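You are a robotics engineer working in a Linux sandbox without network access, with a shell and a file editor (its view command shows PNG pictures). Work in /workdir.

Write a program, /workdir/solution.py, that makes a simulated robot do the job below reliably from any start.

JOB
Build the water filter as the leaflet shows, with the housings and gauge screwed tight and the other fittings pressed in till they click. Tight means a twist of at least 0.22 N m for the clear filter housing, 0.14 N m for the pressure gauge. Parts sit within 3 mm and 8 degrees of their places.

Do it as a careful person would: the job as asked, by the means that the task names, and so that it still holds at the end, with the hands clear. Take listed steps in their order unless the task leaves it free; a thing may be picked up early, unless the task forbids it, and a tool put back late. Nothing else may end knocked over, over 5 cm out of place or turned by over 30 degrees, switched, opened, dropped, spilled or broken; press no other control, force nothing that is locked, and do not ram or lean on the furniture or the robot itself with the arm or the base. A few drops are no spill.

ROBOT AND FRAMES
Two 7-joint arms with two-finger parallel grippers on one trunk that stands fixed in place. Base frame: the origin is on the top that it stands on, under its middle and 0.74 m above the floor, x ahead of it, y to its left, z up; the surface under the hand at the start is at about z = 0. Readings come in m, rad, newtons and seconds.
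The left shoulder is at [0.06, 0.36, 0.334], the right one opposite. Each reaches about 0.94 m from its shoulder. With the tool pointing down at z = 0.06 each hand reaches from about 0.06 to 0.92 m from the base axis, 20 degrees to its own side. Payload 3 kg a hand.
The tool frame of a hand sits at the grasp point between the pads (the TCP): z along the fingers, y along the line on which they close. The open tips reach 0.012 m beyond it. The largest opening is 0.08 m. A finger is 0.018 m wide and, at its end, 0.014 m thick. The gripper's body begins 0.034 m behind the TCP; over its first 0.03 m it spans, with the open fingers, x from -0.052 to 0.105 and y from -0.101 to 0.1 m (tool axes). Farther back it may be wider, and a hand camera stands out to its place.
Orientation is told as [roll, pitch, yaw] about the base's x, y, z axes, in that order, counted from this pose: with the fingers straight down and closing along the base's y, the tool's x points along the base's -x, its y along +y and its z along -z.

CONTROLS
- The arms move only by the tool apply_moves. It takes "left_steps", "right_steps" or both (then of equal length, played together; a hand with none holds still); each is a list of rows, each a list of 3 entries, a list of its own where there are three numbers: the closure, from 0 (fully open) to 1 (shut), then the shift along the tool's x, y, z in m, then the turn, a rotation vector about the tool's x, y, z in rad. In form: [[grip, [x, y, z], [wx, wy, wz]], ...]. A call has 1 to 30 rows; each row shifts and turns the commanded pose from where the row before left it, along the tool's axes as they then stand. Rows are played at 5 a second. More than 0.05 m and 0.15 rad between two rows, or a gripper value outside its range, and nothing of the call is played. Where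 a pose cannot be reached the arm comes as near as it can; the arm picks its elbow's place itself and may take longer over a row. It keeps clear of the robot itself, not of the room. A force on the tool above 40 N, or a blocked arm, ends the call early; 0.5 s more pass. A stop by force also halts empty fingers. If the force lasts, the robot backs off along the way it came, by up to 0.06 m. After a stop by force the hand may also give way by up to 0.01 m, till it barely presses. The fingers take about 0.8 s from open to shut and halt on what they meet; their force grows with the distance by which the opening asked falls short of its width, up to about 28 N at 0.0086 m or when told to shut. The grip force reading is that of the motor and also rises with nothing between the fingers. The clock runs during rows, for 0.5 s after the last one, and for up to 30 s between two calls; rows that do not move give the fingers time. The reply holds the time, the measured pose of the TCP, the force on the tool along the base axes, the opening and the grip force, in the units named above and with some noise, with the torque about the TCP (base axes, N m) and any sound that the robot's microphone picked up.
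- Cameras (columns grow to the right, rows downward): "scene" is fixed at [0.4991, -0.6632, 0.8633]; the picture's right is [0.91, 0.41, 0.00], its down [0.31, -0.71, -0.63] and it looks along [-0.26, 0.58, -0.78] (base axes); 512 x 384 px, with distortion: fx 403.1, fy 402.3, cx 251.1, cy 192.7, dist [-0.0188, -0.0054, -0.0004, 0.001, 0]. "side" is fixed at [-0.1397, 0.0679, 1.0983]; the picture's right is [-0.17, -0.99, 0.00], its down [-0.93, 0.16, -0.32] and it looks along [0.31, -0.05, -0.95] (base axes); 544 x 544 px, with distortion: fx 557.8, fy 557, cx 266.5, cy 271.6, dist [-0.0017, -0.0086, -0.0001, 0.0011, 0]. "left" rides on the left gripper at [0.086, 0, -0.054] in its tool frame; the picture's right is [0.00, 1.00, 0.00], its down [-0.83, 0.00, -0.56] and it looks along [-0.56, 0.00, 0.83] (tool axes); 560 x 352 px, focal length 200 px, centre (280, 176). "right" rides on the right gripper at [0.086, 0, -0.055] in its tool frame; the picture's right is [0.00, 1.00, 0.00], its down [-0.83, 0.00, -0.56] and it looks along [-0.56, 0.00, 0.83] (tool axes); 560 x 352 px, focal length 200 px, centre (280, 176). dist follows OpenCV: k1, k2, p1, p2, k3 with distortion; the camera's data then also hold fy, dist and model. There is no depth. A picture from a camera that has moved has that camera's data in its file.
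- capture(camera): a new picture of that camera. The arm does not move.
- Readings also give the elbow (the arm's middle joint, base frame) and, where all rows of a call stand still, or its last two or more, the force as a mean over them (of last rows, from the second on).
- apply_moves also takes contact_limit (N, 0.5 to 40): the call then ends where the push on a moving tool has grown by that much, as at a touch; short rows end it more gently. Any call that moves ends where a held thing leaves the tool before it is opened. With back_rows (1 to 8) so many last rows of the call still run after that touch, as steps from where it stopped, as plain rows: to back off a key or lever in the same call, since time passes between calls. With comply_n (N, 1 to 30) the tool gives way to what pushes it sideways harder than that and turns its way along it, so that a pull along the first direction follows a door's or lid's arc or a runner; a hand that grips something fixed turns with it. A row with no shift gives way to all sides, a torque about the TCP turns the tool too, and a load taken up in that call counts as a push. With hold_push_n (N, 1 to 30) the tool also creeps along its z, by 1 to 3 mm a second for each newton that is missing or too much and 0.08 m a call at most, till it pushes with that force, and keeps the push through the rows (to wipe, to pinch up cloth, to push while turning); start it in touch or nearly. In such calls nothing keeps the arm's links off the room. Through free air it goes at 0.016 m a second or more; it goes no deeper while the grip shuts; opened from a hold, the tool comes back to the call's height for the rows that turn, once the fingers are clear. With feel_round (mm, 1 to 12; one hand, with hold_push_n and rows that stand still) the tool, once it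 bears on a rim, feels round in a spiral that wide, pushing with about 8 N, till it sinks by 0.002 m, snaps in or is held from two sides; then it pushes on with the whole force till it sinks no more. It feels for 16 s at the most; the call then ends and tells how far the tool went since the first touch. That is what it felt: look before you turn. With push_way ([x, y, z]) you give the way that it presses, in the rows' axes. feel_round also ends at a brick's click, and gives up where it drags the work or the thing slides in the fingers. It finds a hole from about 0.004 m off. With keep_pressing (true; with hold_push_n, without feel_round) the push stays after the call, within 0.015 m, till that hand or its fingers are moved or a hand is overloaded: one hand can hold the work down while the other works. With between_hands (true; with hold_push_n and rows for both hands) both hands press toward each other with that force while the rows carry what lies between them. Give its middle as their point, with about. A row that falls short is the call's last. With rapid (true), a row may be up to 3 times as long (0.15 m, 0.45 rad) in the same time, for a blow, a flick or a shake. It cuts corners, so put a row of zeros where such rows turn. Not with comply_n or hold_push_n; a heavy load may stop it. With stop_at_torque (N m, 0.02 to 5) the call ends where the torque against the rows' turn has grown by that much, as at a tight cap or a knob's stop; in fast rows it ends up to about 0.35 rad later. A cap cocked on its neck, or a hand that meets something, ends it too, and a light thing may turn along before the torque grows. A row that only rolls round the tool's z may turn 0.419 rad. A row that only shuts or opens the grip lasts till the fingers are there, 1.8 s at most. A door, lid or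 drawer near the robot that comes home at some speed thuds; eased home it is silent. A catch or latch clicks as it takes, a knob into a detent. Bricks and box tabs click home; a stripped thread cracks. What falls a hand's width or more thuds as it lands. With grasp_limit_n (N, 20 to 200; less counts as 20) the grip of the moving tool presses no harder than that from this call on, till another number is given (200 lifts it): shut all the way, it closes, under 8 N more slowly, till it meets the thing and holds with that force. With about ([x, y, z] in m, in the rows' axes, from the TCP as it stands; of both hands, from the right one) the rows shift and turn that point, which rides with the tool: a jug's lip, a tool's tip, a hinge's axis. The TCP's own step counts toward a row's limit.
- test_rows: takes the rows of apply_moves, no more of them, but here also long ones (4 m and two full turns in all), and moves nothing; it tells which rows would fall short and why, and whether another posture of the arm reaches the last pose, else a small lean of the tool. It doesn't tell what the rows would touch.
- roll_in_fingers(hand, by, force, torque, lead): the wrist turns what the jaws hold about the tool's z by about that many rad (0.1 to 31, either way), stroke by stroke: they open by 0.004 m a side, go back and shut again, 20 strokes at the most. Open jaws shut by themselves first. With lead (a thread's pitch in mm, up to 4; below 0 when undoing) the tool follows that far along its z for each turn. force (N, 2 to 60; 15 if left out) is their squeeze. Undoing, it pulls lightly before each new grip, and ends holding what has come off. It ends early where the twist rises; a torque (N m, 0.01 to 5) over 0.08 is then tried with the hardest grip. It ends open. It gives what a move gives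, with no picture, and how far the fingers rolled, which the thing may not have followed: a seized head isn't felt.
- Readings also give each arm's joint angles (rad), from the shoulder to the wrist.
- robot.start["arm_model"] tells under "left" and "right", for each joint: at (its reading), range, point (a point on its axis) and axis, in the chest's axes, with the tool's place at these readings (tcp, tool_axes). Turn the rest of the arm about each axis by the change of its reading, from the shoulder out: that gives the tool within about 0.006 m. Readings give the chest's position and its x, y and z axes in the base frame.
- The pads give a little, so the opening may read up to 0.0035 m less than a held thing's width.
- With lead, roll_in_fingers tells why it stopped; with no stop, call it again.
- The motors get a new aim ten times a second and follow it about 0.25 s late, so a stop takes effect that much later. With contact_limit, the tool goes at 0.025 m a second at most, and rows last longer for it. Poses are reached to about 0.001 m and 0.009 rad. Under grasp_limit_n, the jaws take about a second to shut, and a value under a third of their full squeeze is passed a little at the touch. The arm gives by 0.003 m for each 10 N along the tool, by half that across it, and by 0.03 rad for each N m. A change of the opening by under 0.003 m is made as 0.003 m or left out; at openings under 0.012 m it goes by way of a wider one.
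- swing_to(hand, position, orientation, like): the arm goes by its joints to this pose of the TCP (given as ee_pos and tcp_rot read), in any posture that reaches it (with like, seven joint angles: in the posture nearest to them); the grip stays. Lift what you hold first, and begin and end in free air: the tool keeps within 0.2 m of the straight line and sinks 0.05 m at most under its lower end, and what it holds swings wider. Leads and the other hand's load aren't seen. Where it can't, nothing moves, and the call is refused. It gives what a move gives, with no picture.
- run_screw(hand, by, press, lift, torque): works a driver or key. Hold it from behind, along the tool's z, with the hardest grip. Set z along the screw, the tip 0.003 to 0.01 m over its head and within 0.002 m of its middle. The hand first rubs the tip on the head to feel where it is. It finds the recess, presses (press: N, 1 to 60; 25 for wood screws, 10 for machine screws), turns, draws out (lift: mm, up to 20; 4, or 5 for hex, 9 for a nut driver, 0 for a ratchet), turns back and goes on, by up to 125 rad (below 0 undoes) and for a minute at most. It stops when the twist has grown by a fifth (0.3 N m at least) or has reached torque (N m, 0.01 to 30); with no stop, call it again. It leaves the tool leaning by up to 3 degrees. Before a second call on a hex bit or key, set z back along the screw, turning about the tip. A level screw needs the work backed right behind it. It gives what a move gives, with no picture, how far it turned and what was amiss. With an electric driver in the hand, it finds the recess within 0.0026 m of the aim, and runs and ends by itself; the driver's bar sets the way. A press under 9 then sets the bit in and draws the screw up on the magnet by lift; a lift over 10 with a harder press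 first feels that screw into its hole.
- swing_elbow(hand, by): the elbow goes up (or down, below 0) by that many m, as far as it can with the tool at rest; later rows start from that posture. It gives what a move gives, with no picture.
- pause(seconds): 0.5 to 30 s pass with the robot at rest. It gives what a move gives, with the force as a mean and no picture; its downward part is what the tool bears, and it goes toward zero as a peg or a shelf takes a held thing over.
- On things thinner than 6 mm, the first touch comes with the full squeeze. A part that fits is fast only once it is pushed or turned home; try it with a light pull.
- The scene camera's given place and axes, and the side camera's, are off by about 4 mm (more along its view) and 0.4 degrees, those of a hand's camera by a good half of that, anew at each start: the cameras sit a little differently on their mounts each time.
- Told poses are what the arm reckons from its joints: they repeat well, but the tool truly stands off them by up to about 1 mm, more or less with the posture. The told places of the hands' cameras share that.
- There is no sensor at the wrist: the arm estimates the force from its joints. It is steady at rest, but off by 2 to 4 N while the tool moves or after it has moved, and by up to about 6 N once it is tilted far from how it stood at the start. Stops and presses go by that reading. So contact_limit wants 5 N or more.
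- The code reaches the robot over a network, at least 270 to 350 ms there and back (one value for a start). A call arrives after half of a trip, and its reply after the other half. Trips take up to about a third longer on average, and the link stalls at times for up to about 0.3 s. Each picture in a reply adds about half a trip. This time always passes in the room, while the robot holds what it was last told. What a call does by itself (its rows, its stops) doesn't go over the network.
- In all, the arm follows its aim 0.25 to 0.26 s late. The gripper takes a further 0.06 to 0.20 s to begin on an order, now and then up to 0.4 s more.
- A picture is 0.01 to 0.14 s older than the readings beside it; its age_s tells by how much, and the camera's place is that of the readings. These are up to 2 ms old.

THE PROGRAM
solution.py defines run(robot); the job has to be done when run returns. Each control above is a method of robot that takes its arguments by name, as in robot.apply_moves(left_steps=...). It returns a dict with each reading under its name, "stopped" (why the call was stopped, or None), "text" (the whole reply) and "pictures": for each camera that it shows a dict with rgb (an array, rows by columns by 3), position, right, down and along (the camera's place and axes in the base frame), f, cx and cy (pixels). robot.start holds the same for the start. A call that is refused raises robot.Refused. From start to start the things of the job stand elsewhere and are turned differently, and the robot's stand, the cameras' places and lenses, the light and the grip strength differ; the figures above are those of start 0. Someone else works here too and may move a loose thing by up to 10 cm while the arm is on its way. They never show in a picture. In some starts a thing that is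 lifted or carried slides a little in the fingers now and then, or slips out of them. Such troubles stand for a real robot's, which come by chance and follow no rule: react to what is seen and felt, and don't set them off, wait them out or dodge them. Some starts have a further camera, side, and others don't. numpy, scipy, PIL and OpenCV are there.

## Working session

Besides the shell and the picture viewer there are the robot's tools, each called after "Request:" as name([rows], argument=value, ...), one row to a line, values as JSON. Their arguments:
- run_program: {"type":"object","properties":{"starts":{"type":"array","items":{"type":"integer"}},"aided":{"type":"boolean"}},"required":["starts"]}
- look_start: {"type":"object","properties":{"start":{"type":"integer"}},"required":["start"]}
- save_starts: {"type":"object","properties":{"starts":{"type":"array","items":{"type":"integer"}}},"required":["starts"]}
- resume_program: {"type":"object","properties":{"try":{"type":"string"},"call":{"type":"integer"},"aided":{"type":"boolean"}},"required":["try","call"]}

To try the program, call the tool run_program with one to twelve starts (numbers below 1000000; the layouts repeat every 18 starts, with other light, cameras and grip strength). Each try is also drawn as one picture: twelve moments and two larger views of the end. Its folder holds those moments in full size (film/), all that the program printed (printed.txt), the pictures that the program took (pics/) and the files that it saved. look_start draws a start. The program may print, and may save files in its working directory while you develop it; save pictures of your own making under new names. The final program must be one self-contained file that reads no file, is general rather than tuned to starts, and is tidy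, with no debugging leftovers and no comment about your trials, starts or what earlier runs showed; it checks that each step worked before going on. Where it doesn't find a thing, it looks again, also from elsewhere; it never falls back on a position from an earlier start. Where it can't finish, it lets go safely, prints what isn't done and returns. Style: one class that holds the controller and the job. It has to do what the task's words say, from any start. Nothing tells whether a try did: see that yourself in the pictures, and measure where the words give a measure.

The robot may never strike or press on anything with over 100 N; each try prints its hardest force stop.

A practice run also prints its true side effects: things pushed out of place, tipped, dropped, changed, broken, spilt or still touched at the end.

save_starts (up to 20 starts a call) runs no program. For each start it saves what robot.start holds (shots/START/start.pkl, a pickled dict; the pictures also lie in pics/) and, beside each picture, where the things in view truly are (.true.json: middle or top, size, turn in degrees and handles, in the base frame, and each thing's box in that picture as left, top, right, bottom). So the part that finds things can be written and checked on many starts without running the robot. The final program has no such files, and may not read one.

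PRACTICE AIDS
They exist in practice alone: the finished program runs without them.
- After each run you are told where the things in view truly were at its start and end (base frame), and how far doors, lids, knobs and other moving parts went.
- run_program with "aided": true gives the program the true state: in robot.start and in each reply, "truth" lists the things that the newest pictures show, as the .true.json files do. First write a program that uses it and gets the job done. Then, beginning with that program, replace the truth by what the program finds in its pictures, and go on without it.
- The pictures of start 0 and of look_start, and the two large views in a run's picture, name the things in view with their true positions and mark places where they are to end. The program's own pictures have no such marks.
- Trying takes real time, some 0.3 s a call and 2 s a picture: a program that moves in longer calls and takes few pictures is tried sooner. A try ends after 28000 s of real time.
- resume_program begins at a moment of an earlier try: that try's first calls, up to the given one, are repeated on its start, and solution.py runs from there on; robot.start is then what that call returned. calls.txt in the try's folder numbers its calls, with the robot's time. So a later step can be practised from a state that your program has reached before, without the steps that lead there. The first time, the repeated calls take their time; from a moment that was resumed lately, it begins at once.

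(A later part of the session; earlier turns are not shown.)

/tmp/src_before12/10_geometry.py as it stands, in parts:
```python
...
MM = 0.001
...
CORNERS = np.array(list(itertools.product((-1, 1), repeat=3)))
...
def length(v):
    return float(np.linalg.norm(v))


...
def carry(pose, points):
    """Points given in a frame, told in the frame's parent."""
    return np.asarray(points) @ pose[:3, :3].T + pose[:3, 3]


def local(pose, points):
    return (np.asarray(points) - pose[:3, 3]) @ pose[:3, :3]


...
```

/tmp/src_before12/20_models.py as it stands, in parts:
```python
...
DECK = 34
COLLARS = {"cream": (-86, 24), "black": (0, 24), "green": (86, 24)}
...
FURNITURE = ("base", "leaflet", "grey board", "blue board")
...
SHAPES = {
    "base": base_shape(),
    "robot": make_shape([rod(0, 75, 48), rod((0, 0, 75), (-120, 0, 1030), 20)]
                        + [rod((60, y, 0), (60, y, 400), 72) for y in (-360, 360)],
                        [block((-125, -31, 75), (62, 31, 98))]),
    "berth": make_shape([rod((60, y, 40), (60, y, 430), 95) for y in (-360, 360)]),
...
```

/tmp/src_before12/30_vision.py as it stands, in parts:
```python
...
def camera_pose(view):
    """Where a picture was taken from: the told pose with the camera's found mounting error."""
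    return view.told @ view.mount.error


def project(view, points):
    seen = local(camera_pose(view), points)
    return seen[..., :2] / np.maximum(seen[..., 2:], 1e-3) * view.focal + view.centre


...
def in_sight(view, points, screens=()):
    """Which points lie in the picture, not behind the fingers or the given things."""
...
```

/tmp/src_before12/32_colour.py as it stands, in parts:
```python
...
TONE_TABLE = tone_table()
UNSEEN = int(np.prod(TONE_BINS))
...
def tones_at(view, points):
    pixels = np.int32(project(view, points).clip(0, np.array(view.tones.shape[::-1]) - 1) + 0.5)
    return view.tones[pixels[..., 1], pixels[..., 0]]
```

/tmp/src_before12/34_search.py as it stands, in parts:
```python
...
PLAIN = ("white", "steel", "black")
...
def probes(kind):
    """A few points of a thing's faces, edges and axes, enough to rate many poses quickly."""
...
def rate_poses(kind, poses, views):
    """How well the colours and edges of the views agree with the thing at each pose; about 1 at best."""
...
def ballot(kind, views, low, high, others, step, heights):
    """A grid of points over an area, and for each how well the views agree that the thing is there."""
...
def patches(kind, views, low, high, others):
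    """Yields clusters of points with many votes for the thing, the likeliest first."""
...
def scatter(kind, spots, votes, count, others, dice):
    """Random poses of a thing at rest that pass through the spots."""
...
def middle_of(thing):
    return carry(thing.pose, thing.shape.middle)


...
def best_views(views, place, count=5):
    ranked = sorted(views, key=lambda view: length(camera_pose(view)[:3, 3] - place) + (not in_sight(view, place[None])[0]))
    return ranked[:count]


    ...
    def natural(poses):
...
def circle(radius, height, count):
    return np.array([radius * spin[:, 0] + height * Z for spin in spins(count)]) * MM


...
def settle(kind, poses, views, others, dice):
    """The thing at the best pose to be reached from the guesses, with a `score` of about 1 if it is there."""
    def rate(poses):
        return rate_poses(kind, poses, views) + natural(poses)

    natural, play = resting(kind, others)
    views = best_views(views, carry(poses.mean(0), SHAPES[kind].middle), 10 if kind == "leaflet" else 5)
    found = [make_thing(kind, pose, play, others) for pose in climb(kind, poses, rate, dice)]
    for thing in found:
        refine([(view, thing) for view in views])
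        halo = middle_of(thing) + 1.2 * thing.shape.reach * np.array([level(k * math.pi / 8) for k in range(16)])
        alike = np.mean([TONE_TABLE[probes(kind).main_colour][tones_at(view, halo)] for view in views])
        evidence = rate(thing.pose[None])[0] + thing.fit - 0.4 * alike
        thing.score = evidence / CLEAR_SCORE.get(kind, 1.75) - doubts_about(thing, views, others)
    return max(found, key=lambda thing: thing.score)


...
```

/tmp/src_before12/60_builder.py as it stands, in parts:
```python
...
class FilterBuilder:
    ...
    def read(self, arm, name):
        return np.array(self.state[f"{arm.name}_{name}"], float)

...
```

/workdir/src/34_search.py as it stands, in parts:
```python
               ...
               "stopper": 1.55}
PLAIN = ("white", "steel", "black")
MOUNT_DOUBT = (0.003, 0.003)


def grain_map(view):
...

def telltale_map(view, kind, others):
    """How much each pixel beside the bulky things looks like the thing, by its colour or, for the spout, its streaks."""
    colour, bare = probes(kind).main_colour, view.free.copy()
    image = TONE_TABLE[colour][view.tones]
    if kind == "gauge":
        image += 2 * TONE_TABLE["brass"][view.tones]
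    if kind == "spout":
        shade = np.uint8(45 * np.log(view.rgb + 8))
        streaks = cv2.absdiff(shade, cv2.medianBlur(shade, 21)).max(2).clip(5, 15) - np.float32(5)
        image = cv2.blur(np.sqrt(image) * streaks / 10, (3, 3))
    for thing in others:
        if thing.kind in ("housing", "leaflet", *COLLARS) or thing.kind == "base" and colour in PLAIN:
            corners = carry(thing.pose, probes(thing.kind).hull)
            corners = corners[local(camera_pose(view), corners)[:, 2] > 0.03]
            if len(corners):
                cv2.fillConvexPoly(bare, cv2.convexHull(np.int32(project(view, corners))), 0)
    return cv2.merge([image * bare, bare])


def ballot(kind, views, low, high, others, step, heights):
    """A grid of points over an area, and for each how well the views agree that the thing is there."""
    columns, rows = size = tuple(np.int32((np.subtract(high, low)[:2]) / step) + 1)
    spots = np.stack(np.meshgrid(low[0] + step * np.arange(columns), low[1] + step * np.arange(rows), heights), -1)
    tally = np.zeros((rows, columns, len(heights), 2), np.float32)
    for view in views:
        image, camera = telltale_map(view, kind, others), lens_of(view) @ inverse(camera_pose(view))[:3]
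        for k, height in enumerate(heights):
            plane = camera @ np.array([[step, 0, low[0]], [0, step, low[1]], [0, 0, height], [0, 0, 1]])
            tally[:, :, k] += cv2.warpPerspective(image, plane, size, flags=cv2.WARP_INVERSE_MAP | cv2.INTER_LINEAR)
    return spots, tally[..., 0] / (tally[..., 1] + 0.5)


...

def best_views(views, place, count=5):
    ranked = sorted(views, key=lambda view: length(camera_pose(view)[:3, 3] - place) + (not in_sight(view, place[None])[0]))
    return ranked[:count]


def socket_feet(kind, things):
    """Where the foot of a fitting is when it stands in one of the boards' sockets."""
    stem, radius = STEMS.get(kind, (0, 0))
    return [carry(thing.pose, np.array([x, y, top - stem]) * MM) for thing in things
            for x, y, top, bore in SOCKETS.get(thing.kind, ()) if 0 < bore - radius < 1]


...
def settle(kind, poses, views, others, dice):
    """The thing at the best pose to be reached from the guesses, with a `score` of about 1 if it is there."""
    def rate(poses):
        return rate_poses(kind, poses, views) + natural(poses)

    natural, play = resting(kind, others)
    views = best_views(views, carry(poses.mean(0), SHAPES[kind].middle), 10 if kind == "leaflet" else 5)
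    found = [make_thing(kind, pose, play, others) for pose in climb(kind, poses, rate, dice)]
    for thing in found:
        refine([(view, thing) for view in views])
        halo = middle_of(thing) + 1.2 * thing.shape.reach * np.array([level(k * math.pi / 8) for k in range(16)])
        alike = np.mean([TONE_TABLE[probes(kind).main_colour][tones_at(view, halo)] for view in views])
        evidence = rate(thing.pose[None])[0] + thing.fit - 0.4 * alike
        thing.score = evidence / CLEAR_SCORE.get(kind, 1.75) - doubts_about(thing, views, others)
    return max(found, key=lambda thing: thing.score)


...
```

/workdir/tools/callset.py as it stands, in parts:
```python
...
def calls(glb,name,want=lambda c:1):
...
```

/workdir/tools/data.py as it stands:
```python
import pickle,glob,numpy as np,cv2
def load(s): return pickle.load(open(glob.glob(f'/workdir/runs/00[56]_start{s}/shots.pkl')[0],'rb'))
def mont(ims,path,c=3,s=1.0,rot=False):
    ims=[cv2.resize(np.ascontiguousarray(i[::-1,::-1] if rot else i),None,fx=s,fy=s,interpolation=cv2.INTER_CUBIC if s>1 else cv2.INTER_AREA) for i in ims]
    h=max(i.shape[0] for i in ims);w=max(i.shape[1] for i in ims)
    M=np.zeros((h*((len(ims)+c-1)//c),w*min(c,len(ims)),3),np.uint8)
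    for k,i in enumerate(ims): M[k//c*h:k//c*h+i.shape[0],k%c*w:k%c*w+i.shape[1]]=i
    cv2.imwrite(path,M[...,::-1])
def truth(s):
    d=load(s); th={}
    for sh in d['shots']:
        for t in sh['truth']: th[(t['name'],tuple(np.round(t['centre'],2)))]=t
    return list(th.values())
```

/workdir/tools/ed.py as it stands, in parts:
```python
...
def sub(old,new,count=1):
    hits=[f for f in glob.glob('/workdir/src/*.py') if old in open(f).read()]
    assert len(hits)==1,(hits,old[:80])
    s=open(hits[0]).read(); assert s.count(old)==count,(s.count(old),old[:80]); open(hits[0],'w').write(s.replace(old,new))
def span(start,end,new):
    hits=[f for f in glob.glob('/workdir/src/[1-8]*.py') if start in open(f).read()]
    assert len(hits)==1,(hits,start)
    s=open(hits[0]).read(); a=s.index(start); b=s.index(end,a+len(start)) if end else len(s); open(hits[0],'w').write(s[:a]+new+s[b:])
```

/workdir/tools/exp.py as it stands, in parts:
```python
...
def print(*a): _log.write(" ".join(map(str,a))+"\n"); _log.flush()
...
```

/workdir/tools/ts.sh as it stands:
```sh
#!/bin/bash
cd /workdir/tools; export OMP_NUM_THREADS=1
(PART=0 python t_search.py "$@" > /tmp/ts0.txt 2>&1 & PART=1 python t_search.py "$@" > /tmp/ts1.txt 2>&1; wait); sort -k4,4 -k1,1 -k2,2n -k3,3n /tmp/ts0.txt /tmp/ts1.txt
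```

View /tmp/p.png

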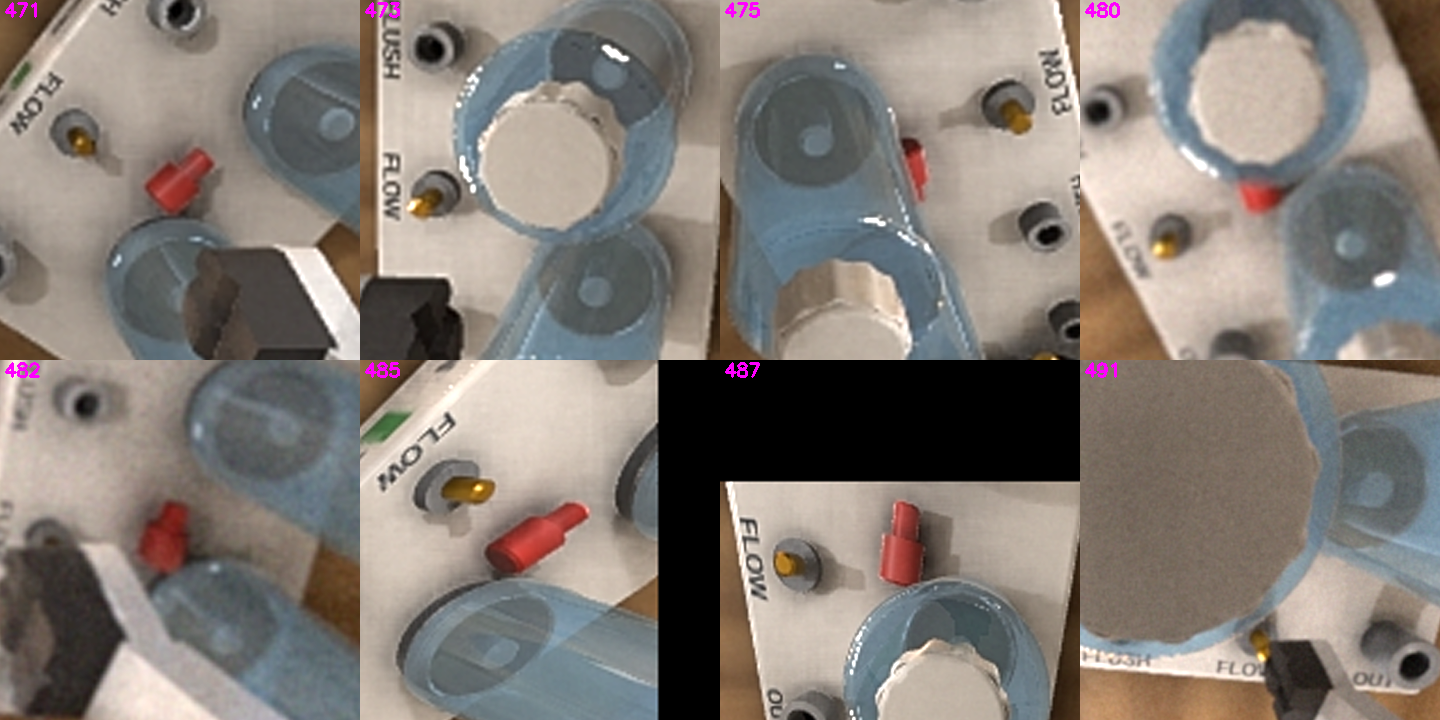

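```bash
cd /workdir/tools; export OMP_NUM_THREADS=1; cat ed.py; cat > /tmp/a.py <<'EOF'
from ed import *
sub('''def best_views(views, place, count=5):
    ranked = sorted(views, key=lambda view: length(camera_pose(view)[:3, 3] - place) + (not in_sight(view, place[None])[0]))
    return ranked[:count]
''','''def best_views(kind, views, poses, others):
    """The views that show the poses from nearest by. For a part, those where it is hidden only make up a pair."""
    middles = poses[:, :3] @ np.append(SHAPES[kind].middle, 1)
    places, screens = (middles.mean(0)[None], ()) if kind in FURNITURE else (middles[::10], others)
    hidden = np.array([in_sight(view, places, screens).mean() < 0.6 for view in views])
    order = np.argsort(hidden + [length(camera_pose(view)[:3, 3] - middles.mean(0)) for view in views])
    count = 10 if kind == "leaflet" else 5 if kind in FURNITURE else np.clip(np.sum(~hidden), 2, 5)
    return [views[k] for k in order[:count]]
''')
sub('''best_views(views, carry(poses.mean(0), SHAPES[kind].middle), 10 if kind == "leaflet" else 5)''','''best_views(kind, views, poses, others)''')
span('def telltale_map(','def ballot(','''def silhouette(view, points):
    """The pixels within the outline of a solid made of the points."""
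    points, mask = points[local(camera_pose(view), points)[:, 2] > 0.03], np.zeros_like(view.free)
    return cv2.fillConvexPoly(mask, cv2.convexHull(np.int32(project(view, points))), 1) > 0 if len(points) else mask > 0


def telltale_map(view, kind, others):
    """How much each pixel beside the bulky things looks like the thing, by its colour or the spout's streaks."""
    colour, bare = probes(kind).main_colour, view.free.copy()
    image, brass = TONE_TABLE[colour][view.tones], 2 * (kind == "gauge") * TONE_TABLE["brass"][view.tones]
    if kind == "spout":
        shade = np.uint8(45 * np.log(view.rgb + 8))
        streaks = cv2.absdiff(shade, cv2.medianBlur(shade, 21)).max(2).clip(5, 15) - np.float32(5)
        image = cv2.blur(np.sqrt(image) * streaks / 10, (3, 3))
    for thing in others:
        if thing.kind in ("housing", "leaflet", *COLLARS) or thing.kind == "base" and colour in PLAIN:
            inside = silhouette(view, carry(thing.pose, probes(thing.kind).hull))
            if thing.kind == "base" and kind in AGAINST_WHITE:
                image[inside] = TONE_TABLE[AGAINST_WHITE[kind]][view.tones[inside]]
                collars = [circle(24, z, 8) + np.append(place, 0) * MM for place in COLLARS.values() for z in (37, 51)]
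                inside = silhouette(view, carry(thing.pose, np.vstack(collars)))
            bare[inside] = 0
    return cv2.merge([(image + brass) * bare, bare])


''')
sub('''PLAIN = ("white", "steel", "black")
''','''PLAIN = ("white", "steel", "black")
# The colour by which a plain part shows on the white base.
AGAINST_WHITE = {"gauge": "black", "black": "black", "elbow": "blue"}
''')
EOF
python < /tmp/a.py; grep -n "best_views" ../src/* *.py; ./ts.sh "026*" gauge stopper elbow > /tmp/ts_new.txt; paste <(sed 's/ vis.*//' /tmp/ts_old.txt) <(cut -d' ' -f5- /tmp/ts_new.txt | sed 's/ cov.*//')
```

```text
import glob
def sub(old,new,count=1):
    hits=[f for f in glob.glob('/workdir/src/*.py') if old in open(f).read()]
    assert len(hits)==1,(hits,old[:80])
    s=open(hits[0]).read(); assert s.count(old)==count,(s.count(old),old[:80]); open(hits[0],'w').write(s.replace(old,new))
def span(start,end,new):
    hits=[f for f in glob.glob('/workdir/src/[1-8]*.py') if start in open(f).read()]
    assert len(hits)==1,(hits,start)
    s=open(hits[0]).read(); a=s.index(start); b=s.index(end,a+len(start)) if end else len(s); open(hits[0],'w').write(s[:a]+new+s[b:])
../src/34_search.py:292:def best_views(kind, views, poses, others):
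../src/34_search.py:360:    views = best_views(kind, views, poses, others)
026 181 149 elbow OK s0.75 f0.53	xx s0.58 f0.33 vis1.00 [ 53 273  18] e243 tilt 149/48
026 181 160 elbow OK s0.69 f0.52	OK s0.69 f0.52 vis0.98 [208  89  44] e1 tilt 46/48
026 181 168 elbow OK s0.78 f0.57	xx s0.49 f0.50 vis0.35 [ 269 -184   28] e279 tilt 86/48
026 181 180 elbow OK s0.90 f0.63	OK s0.90 f0.63 vis1.00 [207  89  44] e1 tilt 47/48
026 181 206 elbow OK s0.71 f0.48	OK s0.71 f0.48 vis1.00 [202  93  45] e1 tilt 55/52
026 181 217 elbow OK s0.95 f0.64	OK s0.95 f0.64 vis1.00 [200  93  44] e2 tilt 52/52
026 181 235 elbow OK s0.66 f0.45	OK s0.69 f0.46 vis0.94 [158  78   8] e1 tilt 86/90
026 181 247 elbow OK s0.94 f0.61	OK s0.94 f0.61 vis0.98 [157  77   9] e2 tilt 89/90
026 184 120 elbow xx s0.61 f0.34	xx s0.67 f0.38 vis1.00 [ 650 -308   39] e460 tilt 115/90
026 184 124 elbow xx s0.51 f0.29	xx s0.37 f0.26 vis1.00 [ 596 -196   23] e335 tilt 132/90
026 184 143 elbow OK s1.01 f0.66	OK s1.01 f0.66 vis1.00 [470 113   8] e1 tilt 89/90
026 186 190 elbow xx s0.52 f0.26	xx s0.52 f0.26 vis1.00 [ 577 -116   41] e416 tilt 144/90
026 186 194 elbow xx s0.49 f0.21	xx s0.49 f0.23 vis1.00 [ 660 -459   15] e768 tilt 101/90
026 186 236 elbow OK s0.96 f0.62	OK s0.96 f0.62 vis1.00 [472 286   8] e1 tilt 90/90
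026 187 123 elbow OK s0.94 f0.53	OK s0.94 f0.53 vis1.00 [321 131  19] e3 tilt 91/90
026 181 280 gauge OK s0.93 f0.66	OK s0.93 f0.66 vis0.99 [288 -98  25] e1 tilt 179/180
026 181 291 gauge OK s0.96 f0.70	OK s0.96 f0.70 vis0.97 [288 -99  25] e1 tilt 179/180
026 181 322 gauge OK s0.97 f0.61	OK s0.97 f0.61 vis1.00 [ 287 -106   27] e1 tilt 92/90
026 181 343 gauge xx s0.42 f0.30	xx s0.54 f0.39 vis0.74 [ 72 263  34] e539 tilt 58/90
026 181 348 gauge xx s0.34 f0.27	xx s0.19 f0.24 vis0.78 [205 104  40] e381 tilt 30/90
026 184 277 gauge OK s0.70 f0.55	OK s0.70 f0.56 vis0.98 [470  78  15] e1 tilt 54/51
026 184 291 gauge xx s0.39 f0.41	xx s0.39 f0.41 vis0.88 [ 214 -275   16] e436 tilt 69/51
026 184 297 gauge OK s0.71 f0.54	OK s0.71 f0.54 vis0.99 [471  77  13] e1 tilt 53/51
026 184 309 gauge OK s0.89 f0.68	OK s0.89 f0.68 vis1.00 [471  77  13] e1 tilt 51/51
026 184 347 gauge xx s0.30 f0.28	OK s0.65 f0.52 vis0.87 [263  10  57] e1 tilt 151/155
026 184 354 gauge xx s0.34 f0.25	OK s0.68 f0.54 vis0.83 [263   9  57] e0 tilt 155/155
026 186 353 gauge xx s0.45 f0.35	OK s0.56 f0.49 vis0.74 [163  58  51] e3 tilt 89/90
026 186 360 gauge xx s0.30 f0.24	xx s0.45 f0.32 vis0.45 [132 133  49] e81 tilt 59/90
026 187 148 gauge OK s1.27 f0.61	OK s1.27 f0.61 vis0.96 [ 252 -392   27] e1 tilt 4/0
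026 187 184 gauge xx s0.39 f0.24	xx s0.43 f0.24 vis0.68 [429 -23  69] e90 tilt 7/52
026 187 190 gauge xx s0.24 f0.20	OK s0.69 f0.58 vis0.66 [340 -29  51] e4 tilt 52/52
026 181 433 stopper xx s0.58 f0.41	xx s0.71 f0.42 vis0.66 [374 120  47] e7 tilt 9/90
026 181 437 stopper OK s0.57 f0.39	OK s0.65 f0.39 vis0.77 [370 117  42] e0 tilt 84/90
026 186 425 stopper OK s0.88 f0.52	OK s0.88 f0.52 vis1.00 [206 -39   8] e2 tilt 91/90
026 186 439 stopper OK s0.85 f0.48	OK s0.85 f0.48 vis1.00 [205 -39   8] e1 tilt 92/90
026 186 475 stopper xx s0.49 f0.41	xx s0.62 f0.43 vis0.65 [299  64  51] e12 tilt 30/90
026 186 482 stopper xx s0.52 f0.40	xx s0.39 f0.38 vis0.61 [302  69  41] e9 tilt 35/90
026 186 499 stopper xx s0.42 f0.49	xx s0.34 f0.24 vis0.50 [321  59  43] e30 tilt 59/90
026 186 517 stopper xx s0.10 f0.16	xx s0.05 f0.12 vis0.14 [301  54  50] e20 tilt 120/90
026 186 533 stopper xx s0.37 f0.30	xx s0.10 f0.09 vis0.20 [304  56  56] e23 tilt 121/90
026 186 549 stopper xx s0.43 f0.38	xx s0.11 f0.11 vis0.19 [310  61  52] e21 tilt 120/90
026 186 567 stopper xx s0.33 f0.24	xx s0.64 f0.61 vis0.51 [294  36  57] e38 tilt 151/90
026 186 583 stopper xx s0.28 f0.14	xx s0.68 f0.64 vis0.53 [294  35  54] e38 tilt 25/90
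026 186 601 stopper xx s-0.14 f0.00	xx s0.35 f0.25 vis0.48 [318  60  46] e27 tilt 60/90
026 186 619 stopper xx s0.52 f0.50	xx s0.04 f0.10 vis0.12 [304  59  45] e16 tilt 119/90
026 186 637 stopper xx s0.14 f0.19	xx s0.05 f0.11 vis0.13 [297  63  62] e22 tilt 118/90
```

```bash
cd /workdir/tools; export OMP_NUM_THREADS=1; cat > /tmp/a.py <<'EOF'
from ed import *
span('def best_views(','def socket_feet','''def best_views(views, place, count):
    def remoteness(view):
        return length(camera_pose(view)[:3, 3] - place) + (not in_sight(view, place[None])[0])

    return sorted(views, key=remoteness)[:count]


def screened(view, things):
    """A view in which the housings and cartridges among the things are blanked out."""
    free = view.free.copy()
    for thing in things:
        if thing.kind in ("housing", *COLLARS):
            free[silhouette(view, carry(thing.pose, probes(thing.kind).hull))] = 0
    blanked = dict(free=free, tones=np.where(free > 0, view.tones, UNSEEN), grain=view.grain * free[..., None])
    return Record(**{**vars(view), **blanked})


''')
sub('''    views = best_views(kind, views, poses, others)
''','''    views = best_views(views, carry(poses.mean(0), SHAPES[kind].middle), 10 if kind == "leaflet" else 5)
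    past_others = views if kind in FURNITURE else [screened(view, others) for view in views]
''')
sub("return rate_poses(kind, poses, views) + natural(poses)","return rate_poses(kind, poses, past_others) + natural(poses)")
EOF
python < /tmp/a.py; ./ts.sh "026*" gauge stopper elbow > /tmp/ts_new.txt; paste <(sed 's/ vis.*//' /tmp/ts_old.txt) <(cut -d' ' -f5- /tmp/ts_new.txt | sed 's/ cov.*//') | cut -c5-
```

```text
181 149 elbow OK s0.75 f0.53	xx s0.57 f0.38 vis1.00 [ 57 263  28] e232 tilt 142/48
181 160 elbow OK s0.69 f0.52	OK s0.71 f0.52 vis0.97 [208  89  44] e1 tilt 47/48
181 168 elbow OK s0.78 f0.57	xx s0.33 f0.33 vis0.37 [ 260 -179   37] e272 tilt 124/48
181 180 elbow OK s0.90 f0.63	OK s0.90 f0.63 vis1.00 [207  89  44] e1 tilt 47/48
181 206 elbow OK s0.71 f0.48	OK s0.73 f0.49 vis1.00 [202  93  45] e1 tilt 54/52
181 217 elbow OK s0.95 f0.64	OK s0.95 f0.64 vis1.00 [200  93  44] e2 tilt 52/52
181 235 elbow OK s0.66 f0.45	OK s0.69 f0.46 vis0.94 [158  78   8] e1 tilt 86/90
181 247 elbow OK s0.94 f0.61	OK s0.94 f0.61 vis0.98 [157  77   9] e2 tilt 89/90
184 120 elbow xx s0.61 f0.34	xx s0.64 f0.37 vis1.00 [ 655 -313   35] e466 tilt 115/90
184 124 elbow xx s0.51 f0.29	xx s0.52 f0.31 vis1.00 [ 500 -175   31] e292 tilt 146/90
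184 143 elbow OK s1.01 f0.66	OK s1.01 f0.66 vis1.00 [470 113   8] e1 tilt 89/90
186 190 elbow xx s0.52 f0.26	xx s0.45 f0.28 vis1.00 [535 -94  16] e385 tilt 93/90
186 194 elbow xx s0.49 f0.21	xx s0.49 f0.21 vis1.00 [ 652 -474   22] e781 tilt 120/90
186 236 elbow OK s0.96 f0.62	OK s0.96 f0.62 vis1.00 [472 286   8] e1 tilt 90/90
187 123 elbow OK s0.94 f0.53	OK s0.94 f0.53 vis1.00 [321 131  19] e3 tilt 91/90
181 280 gauge OK s0.93 f0.66	OK s0.93 f0.66 vis0.99 [288 -98  25] e1 tilt 179/180
181 291 gauge OK s0.96 f0.70	OK s0.96 f0.70 vis0.97 [288 -99  25] e1 tilt 179/180
181 322 gauge OK s0.97 f0.61	OK s0.97 f0.61 vis1.00 [ 287 -106   27] e1 tilt 92/90
181 343 gauge xx s0.42 f0.30	xx s0.43 f0.35 vis0.75 [ 68 260  34] e536 tilt 49/90
181 348 gauge xx s0.34 f0.27	xx s0.17 f0.29 vis0.34 [203 162  19] e437 tilt 10/90
184 277 gauge OK s0.70 f0.55	OK s0.70 f0.56 vis0.98 [470  77  15] e1 tilt 54/51
184 291 gauge xx s0.39 f0.41	xx s0.39 f0.41 vis0.88 [ 214 -275   16] e436 tilt 69/51
184 297 gauge OK s0.71 f0.54	OK s0.71 f0.55 vis0.99 [471  77  13] e1 tilt 52/51
184 309 gauge OK s0.89 f0.68	OK s0.89 f0.68 vis1.00 [471  77  13] e1 tilt 51/51
184 347 gauge xx s0.30 f0.28	OK s0.68 f0.52 vis0.87 [263  10  57] e1 tilt 151/155
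184 354 gauge xx s0.34 f0.25	OK s0.74 f0.55 vis0.83 [263   9  57] e0 tilt 157/155
186 353 gauge xx s0.45 f0.35	xx s0.68 f0.78 vis0.68 [-83 199  27] e285 tilt 54/90
186 360 gauge xx s0.30 f0.24	OK s0.39 f0.43 vis0.78 [163  59  50] e4 tilt 89/90
187 148 gauge OK s1.27 f0.61	OK s1.27 f0.61 vis0.96 [ 252 -392   27] e1 tilt 4/0
187 184 gauge xx s0.39 f0.24	xx s0.21 f0.33 vis0.50 [ 310 -204   34] e178 tilt 35/52
187 190 gauge xx s0.24 f0.20	OK s0.71 f0.58 vis0.66 [341 -29  48] e1 tilt 51/52
181 433 stopper xx s0.58 f0.41	xx s0.66 f0.36 vis0.67 [373 119  44] e4 tilt 1/90
181 437 stopper OK s0.57 f0.39	OK s0.66 f0.38 vis0.76 [371 118  41] e2 tilt 80/90
186 425 stopper OK s0.88 f0.52	OK s0.88 f0.52 vis1.00 [206 -39   8] e2 tilt 91/90
186 439 stopper OK s0.85 f0.48	OK s0.85 f0.48 vis1.00 [205 -39   8] e1 tilt 92/90
186 475 stopper xx s0.49 f0.41	OK s0.72 f0.45 vis0.50 [295  71  42] e1 tilt 90/90
186 482 stopper xx s0.52 f0.40	xx s0.47 f0.51 vis0.40 [303  74  33] e13 tilt 33/90
186 499 stopper xx s0.42 f0.49	xx s0.76 f0.79 vis0.22 [288  43  60] e34 tilt 8/90
186 517 stopper xx s0.10 f0.16	xx s0.19 f0.74 vis0.07 [335  69  51] e42 tilt 67/90
186 533 stopper xx s0.37 f0.30	xx s0.36 f0.76 vis0.07 [334  70  42] e40 tilt 57/90
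186 549 stopper xx s0.43 f0.38	xx s0.04 f0.40 vis0.12 [318  76  63] e32 tilt 1/90
186 567 stopper xx s0.33 f0.24	xx s0.24 f0.66 vis0.07 [334  70  41] e40 tilt 84/90
186 583 stopper xx s0.28 f0.14	xx s0.87 f0.82 vis0.53 [295  35  57] e39 tilt 41/90
186 601 stopper xx s-0.14 f0.00	xx s0.16 f0.65 vis0.06 [342  67  37] e48 tilt 78/90
186 619 stopper xx s0.52 f0.50	xx s0.85 f0.83 vis0.53 [292  38  62] e38 tilt 36/90
186 637 stopper xx s0.14 f0.19	xx s0.22 f0.75 vis0.22 [329  77  59] e39 tilt 88/90
```

```bash
cd /workdir/tools; export OMP_NUM_THREADS=1; cat > /tmp/a.py <<'EOF'
from callset import *
from lib import *
from data import mont
ims=[]
for run,call,P in (('026_start187',184,(342,-29,48)),('026_start181',149,(208,88,44)),('026_start186',353,(163,58,54))):
  for c in calls(run,'search',lambda c:c.call==call):
    kind,views,low,high,others,dice,*rest=c.args
    print(run,kind,P)
    for spots,votes in itertools.islice(patches(kind,views,low,high,others),10):
        f=settle(kind, scatter(kind, spots, votes, 600, others, dice), views, others, dice)
        print('  ',(votes@spots/votes.sum()*1000).round(), '%.2f'%votes.max(),'->',(middle_of(f)*1000).round(),'%.2f'%f.score)
    for v in views:
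        t=telltale_map(v,kind,others); im=np.dstack([t[...,0].clip(0,1)*255,v.rgb[...,1]*.6,t[...,1]*120]).astype(np.uint8)
        cv2.circle(im,tuple(np.int32(project(v,np.array(P)/1000))),22,(255,255,0)); ims.append(im)
mont(ims,'/tmp/p.png',3)
EOF
python < /tmp/a.py
```

```text
026_start187 gauge (342, -29, 48)
   [332. -20.  66.] 3.16 -> [341. -29.  48.] 0.65
   [424.  35.  50.] 0.52 -> [409.  41.  32.] 0.14
   [300.  54.  43.] 0.51 -> [333.  41.  60.] 0.32
   [423. -17.  70.] 0.39 -> [429. -25.  68.] 0.40
   [ 133. -258.   48.] 0.37 -> [  92. -280.   33.] 0.30
   [ 317. -219.   62.] 0.35 -> [ 312. -216.   38.] 0.37
   [ 284. -208.   23.] 0.35 -> [ 308. -206.   26.] 0.14
   [339. -34.  59.] 3.16 -> [341. -28.  49.] 0.61
   [324.  25.  70.] 0.11 -> [334.  41.  63.] 0.34
   [ 149. -255.   48.] 0.03 -> [  86. -283.   31.] 0.23
026_start181 elbow (208, 88, 44)
   [ 63. 272.  27.] 0.52 -> [ 52. 269.  18.] 0.52
   [201. 168.  46.] 0.40 -> [203. 162.  34.] 0.25
   [ 47. 197.  32.] 0.29 -> [ 35. 210.  25.] 0.39
   [ 91. 280.  32.] 0.52 -> [ 63. 275.  35.] 0.39
   [432.  30.  64.] 0.19 -> [418.  38.  34.] 0.15
   [ 46. 211.  23.] 0.29 -> [ 36. 201.  37.] 0.39
   [222. 170.  45.] 0.39 -> [218. 162.  55.] 0.29
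   [190.  51.  46.] 0.52 -> [185.  61.  29.] 0.20
   [202. 151.  66.] 0.40 -> [203. 158.  33.] 0.22
   [ 80. 266.  33.] 0.52 -> [ 52. 269.  26.] 0.50
026_start186 gauge (163, 58, 54)
   [168.  57.  57.] 6.55 -> [165.  58.  52.] 0.44
   [183.  57.  65.] 6.55 -> [164.  57.  56.] 0.35
   [136. 149.  61.] 0.40 -> [130. 138.  34.] 0.16
   [ 62. 233.  48.] 0.38 -> [ 59. 280.  20.] 0.36
   [-16. 219.  51.] 0.19 -> [-74. 240.  32.] 0.40
   [ 91. 233.  48.] 0.10 -> [ 59. 273.  16.] 0.42
   [ 51. -26.  34.] 0.32 -> [ 17. -28.  17.] 0.20
   [ -11. -154.   42.] 0.14 -> [ -16. -160.   41.] 0.36
   [101.  38.  41.] 0.48 -> [115.  52.  51.] 0.35
   [151.  64.  56.] 6.39 -> [165.  58.  53.] 0.51
```

View /tmp/p.png

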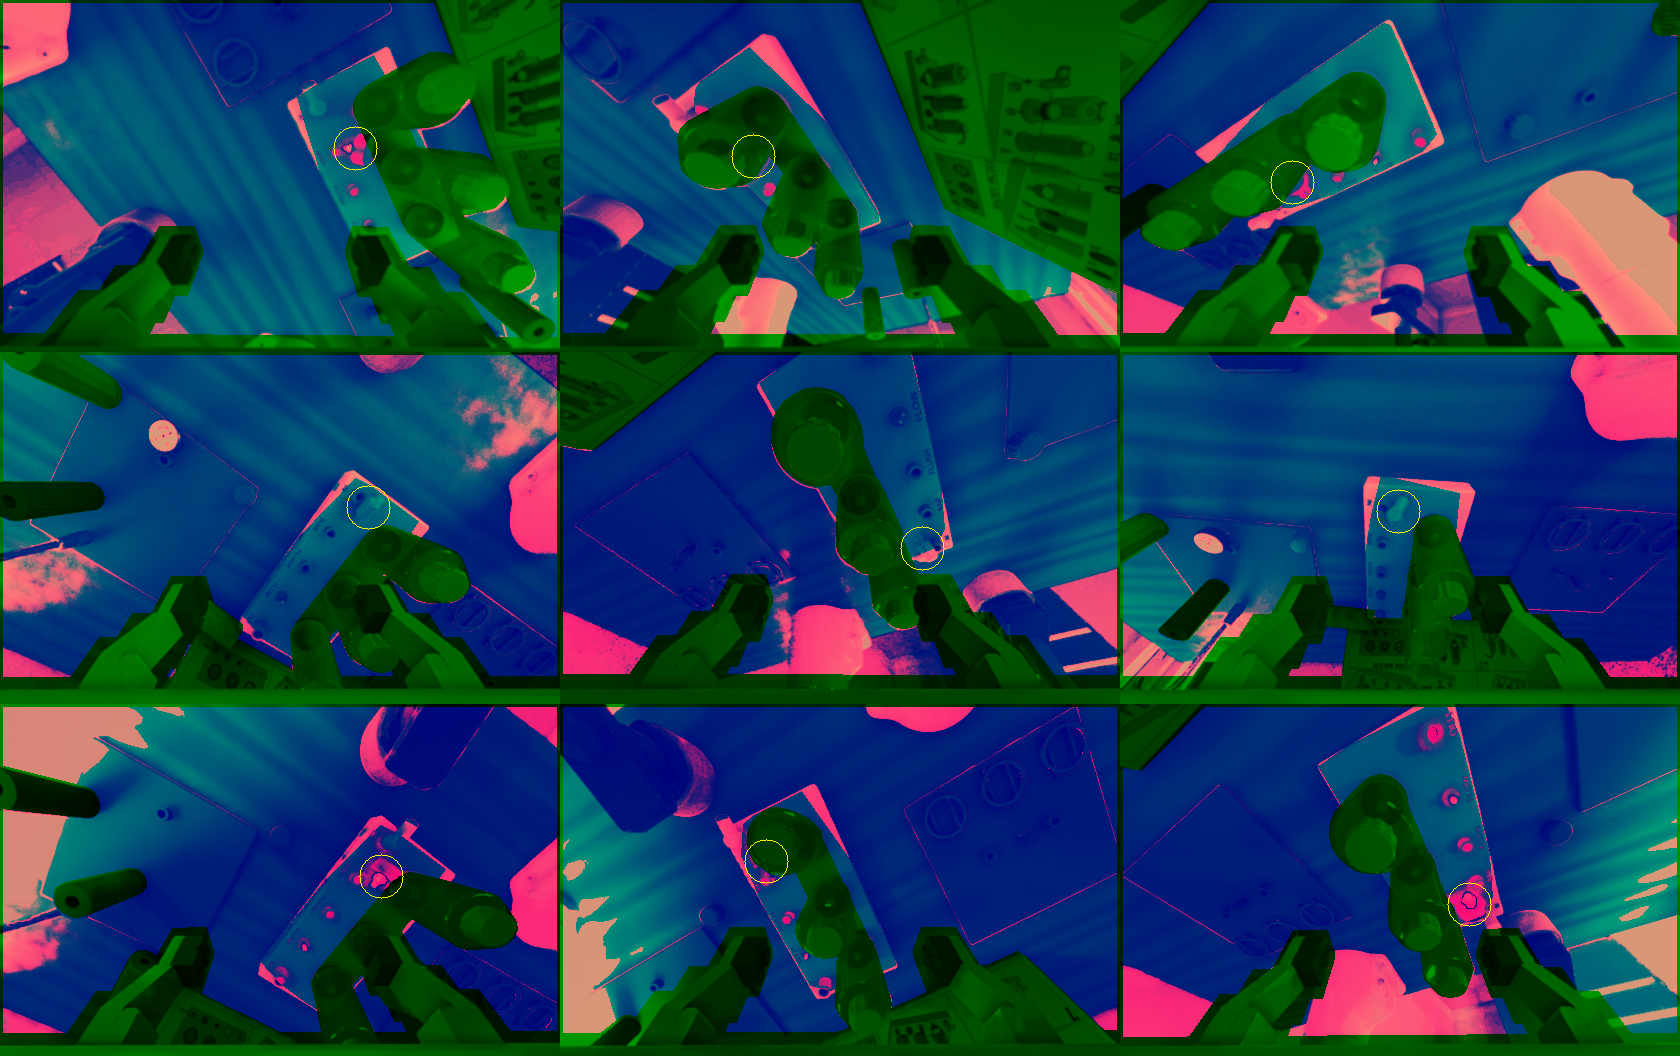

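```bash
cd /workdir/tools; export OMP_NUM_THREADS=1; cat > /tmp/a.py <<'EOF'
from ed import *
span('def silhouette(','def ballot(','''def silhouette(view, pose, points):
    """The pixels within the outline of a solid made of the points, and a little beyond."""
    points, mask = carry(pose, points), np.zeros_like(view.free)
    pixels = np.int32(project(view, points[local(camera_pose(view), points)[:, 2] > 0.03]))
    if len(pixels):
        cv2.fillConvexPoly(mask, cv2.convexHull(pixels), 1)
    return cv2.dilate(mask, np.ones((3, 3))) > 0


def screened(view, things, kinds=("housing", *COLLARS)):
    """A view in which the things of these kinds are blanked out."""
    free = view.free.copy()
    for thing in things:
        if thing.kind in kinds:
            free[silhouette(view, thing.pose, probes(thing.kind).hull)] = 0
    blanked = dict(free=free, tones=np.where(free > 0, view.tones, UNSEEN), grain=view.grain * free[..., None])
    return Record(**{**vars(view), **blanked})


def streak_map(view):
    shade = np.uint8(45 * np.log(view.rgb + 8))
    return (cv2.absdiff(shade, cv2.medianBlur(shade, 21)).max(2).clip(5, 15) - np.float32(5)) / 10


def telltale_map(view, kind, others):
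    """How much each pixel beside the bulky things looks like the thing, by its colour or the spout's streaks.

    On the white base, a plain part shows by being dark or streaky.
    """
    colour, bare = probes(kind).main_colour, screened(view, others, ("housing", "leaflet", *COLLARS)).free
    image = TONE_TABLE[colour][view.tones]
    if kind == "spout":
        image = cv2.blur(np.sqrt(image) * streak_map(view), (3, 3))
    for base in (thing for thing in others if thing.kind == "base" and colour in PLAIN):
        inside = silhouette(view, base.pose, (CORNERS * (146, 71, DECK / 2) + DECK / 2 * Z) * MM)
        image[inside] = np.maximum(cv2.blur(streak_map(view), (5, 5)), TONE_TABLE["black"][view.tones])[inside]
        collars = [circle(24, z, 8) + np.append(place, 0) * MM for place in COLLARS.values() for z in (DECK, 51)]
        bare[inside if kind in FURNITURE else silhouette(view, base.pose, np.vstack(collars))] = 0
    return cv2.merge([(image + 2 * (kind == "gauge") * TONE_TABLE["brass"][view.tones]) * bare, bare])


''')
s=open('/workdir/src/34_search.py').read()
a=s.rindex('def screened(view, things):'); b=s.index('def socket_feet')
open('/workdir/src/34_search.py','w').write(s[:a]+s[b:])
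sub('''# The colour by which a plain part shows on the white base.
AGAINST_WHITE = {"gauge": "black", "black": "black", "elbow": "blue"}
''','')
sub('''        alike = np.mean([TONE_TABLE[probes(kind).main_colour][tones_at(view, halo)] for view in views])
''','''        tones = np.array([tones_at(view, halo) for view in views])
        alike = probes(kind).weights @ [TONE_TABLE[colour][tones].mean() for colour in probes(kind).colours]
''')
EOF
python < /tmp/a.py; grep -n "^CORNERS" ../src/*; ./ts.sh "026*" gauge stopper elbow > /tmp/ts_new.txt; paste <(sed 's/ vis.*//' /tmp/ts_old.txt) <(cut -d' ' -f5- /tmp/ts_new.txt | sed 's/ cov.*//') | cut -c5- | head -37
```

```text
../src/10_geometry.py:14:CORNERS = np.array(list(itertools.product((-1, 1), repeat=3)))
181 149 elbow OK s0.75 f0.53	xx s0.59 f0.38 vis1.00 [ 57 263  28] e232 tilt 142/48
181 160 elbow OK s0.69 f0.52	OK s0.74 f0.51 vis0.98 [208  89  44] e1 tilt 47/48
181 168 elbow OK s0.78 f0.57	OK s0.82 f0.57 vis1.00 [208  88  44] e0 tilt 48/48
181 180 elbow OK s0.90 f0.63	OK s0.94 f0.63 vis1.00 [207  89  44] e1 tilt 47/48
181 206 elbow OK s0.71 f0.48	OK s0.75 f0.49 vis1.00 [202  93  45] e1 tilt 55/52
181 217 elbow OK s0.95 f0.64	OK s0.98 f0.64 vis1.00 [200  93  44] e2 tilt 52/52
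181 235 elbow OK s0.66 f0.45	OK s0.67 f0.46 vis0.94 [158  77   9] e1 tilt 91/90
181 247 elbow OK s0.94 f0.61	OK s0.96 f0.61 vis0.98 [157  77   9] e2 tilt 89/90
184 120 elbow xx s0.61 f0.34	xx s0.65 f0.35 vis1.00 [ 657 -315   34] e469 tilt 114/90
184 124 elbow xx s0.51 f0.29	xx s0.53 f0.31 vis1.00 [ 501 -175   31] e291 tilt 143/90
184 143 elbow OK s1.01 f0.66	OK s1.02 f0.66 vis1.00 [470 113   8] e1 tilt 89/90
186 190 elbow xx s0.52 f0.26	xx s0.56 f0.27 vis1.00 [ 562 -113   37] e409 tilt 150/90
186 194 elbow xx s0.49 f0.21	xx s0.50 f0.22 vis1.00 [ 655 -470   20] e777 tilt 110/90
186 236 elbow OK s0.96 f0.62	OK s0.97 f0.62 vis1.00 [472 286   8] e1 tilt 90/90
187 123 elbow OK s0.94 f0.53	OK s0.94 f0.53 vis1.00 [321 131  19] e3 tilt 91/90
181 280 gauge OK s0.93 f0.66	OK s0.93 f0.66 vis0.99 [288 -98  25] e1 tilt 179/180
181 291 gauge OK s0.96 f0.70	OK s0.96 f0.70 vis0.97 [288 -99  25] e1 tilt 179/180
181 322 gauge OK s0.97 f0.61	OK s0.96 f0.61 vis1.00 [ 287 -106   27] e1 tilt 92/90
181 343 gauge xx s0.42 f0.30	xx s0.45 f0.22 vis1.00 [436  26  65] e420 tilt 5/90
181 348 gauge xx s0.34 f0.27	xx s0.12 f0.28 vis0.76 [439  49  36] e437 tilt 41/90
184 277 gauge OK s0.70 f0.55	OK s0.74 f0.53 vis0.98 [470  78  14] e1 tilt 54/51
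184 291 gauge xx s0.39 f0.41	xx s0.38 f0.42 vis0.85 [ 214 -293   17] e450 tilt 70/51
184 297 gauge OK s0.71 f0.54	OK s0.77 f0.55 vis0.98 [471  77  13] e1 tilt 52/51
184 309 gauge OK s0.89 f0.68	OK s0.94 f0.67 vis1.00 [471  77  13] e1 tilt 51/51
184 347 gauge xx s0.30 f0.28	OK s0.76 f0.54 vis0.87 [263   9  57] e0 tilt 156/155
184 354 gauge xx s0.34 f0.25	OK s0.80 f0.55 vis0.82 [263   9  57] e0 tilt 156/155
186 353 gauge xx s0.45 f0.35	OK s0.57 f0.47 vis0.74 [162  58  50] e4 tilt 87/90
186 360 gauge xx s0.30 f0.24	OK s0.45 f0.42 vis0.78 [163  59  50] e4 tilt 88/90
187 148 gauge OK s1.27 f0.61	OK s1.25 f0.61 vis0.96 [ 252 -392   27] e1 tilt 4/0
187 184 gauge xx s0.39 f0.24	xx s0.39 f0.21 vis0.83 [326 -74  49] e48 tilt 59/52
187 190 gauge xx s0.24 f0.20	OK s0.78 f0.57 vis0.66 [341 -29  48] e1 tilt 51/52
181 433 stopper xx s0.58 f0.41	OK s0.70 f0.42 vis0.65 [370 117  41] e1 tilt 82/90
181 437 stopper OK s0.57 f0.39	OK s0.64 f0.40 vis0.77 [370 117  42] e0 tilt 84/90
186 425 stopper OK s0.88 f0.52	OK s0.88 f0.52 vis1.00 [206 -39   8] e2 tilt 91/90
186 439 stopper OK s0.85 f0.48	OK s0.85 f0.48 vis1.00 [205 -39   8] e1 tilt 92/90
186 475 stopper xx s0.49 f0.41	xx s0.33 f0.61 vis0.03 [306  83  18] e30 tilt 31/90
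186 482 stopper xx s0.52 f0.40	xx s0.49 f0.52 vis0.43 [302  74  34] e11 tilt 35/90
```

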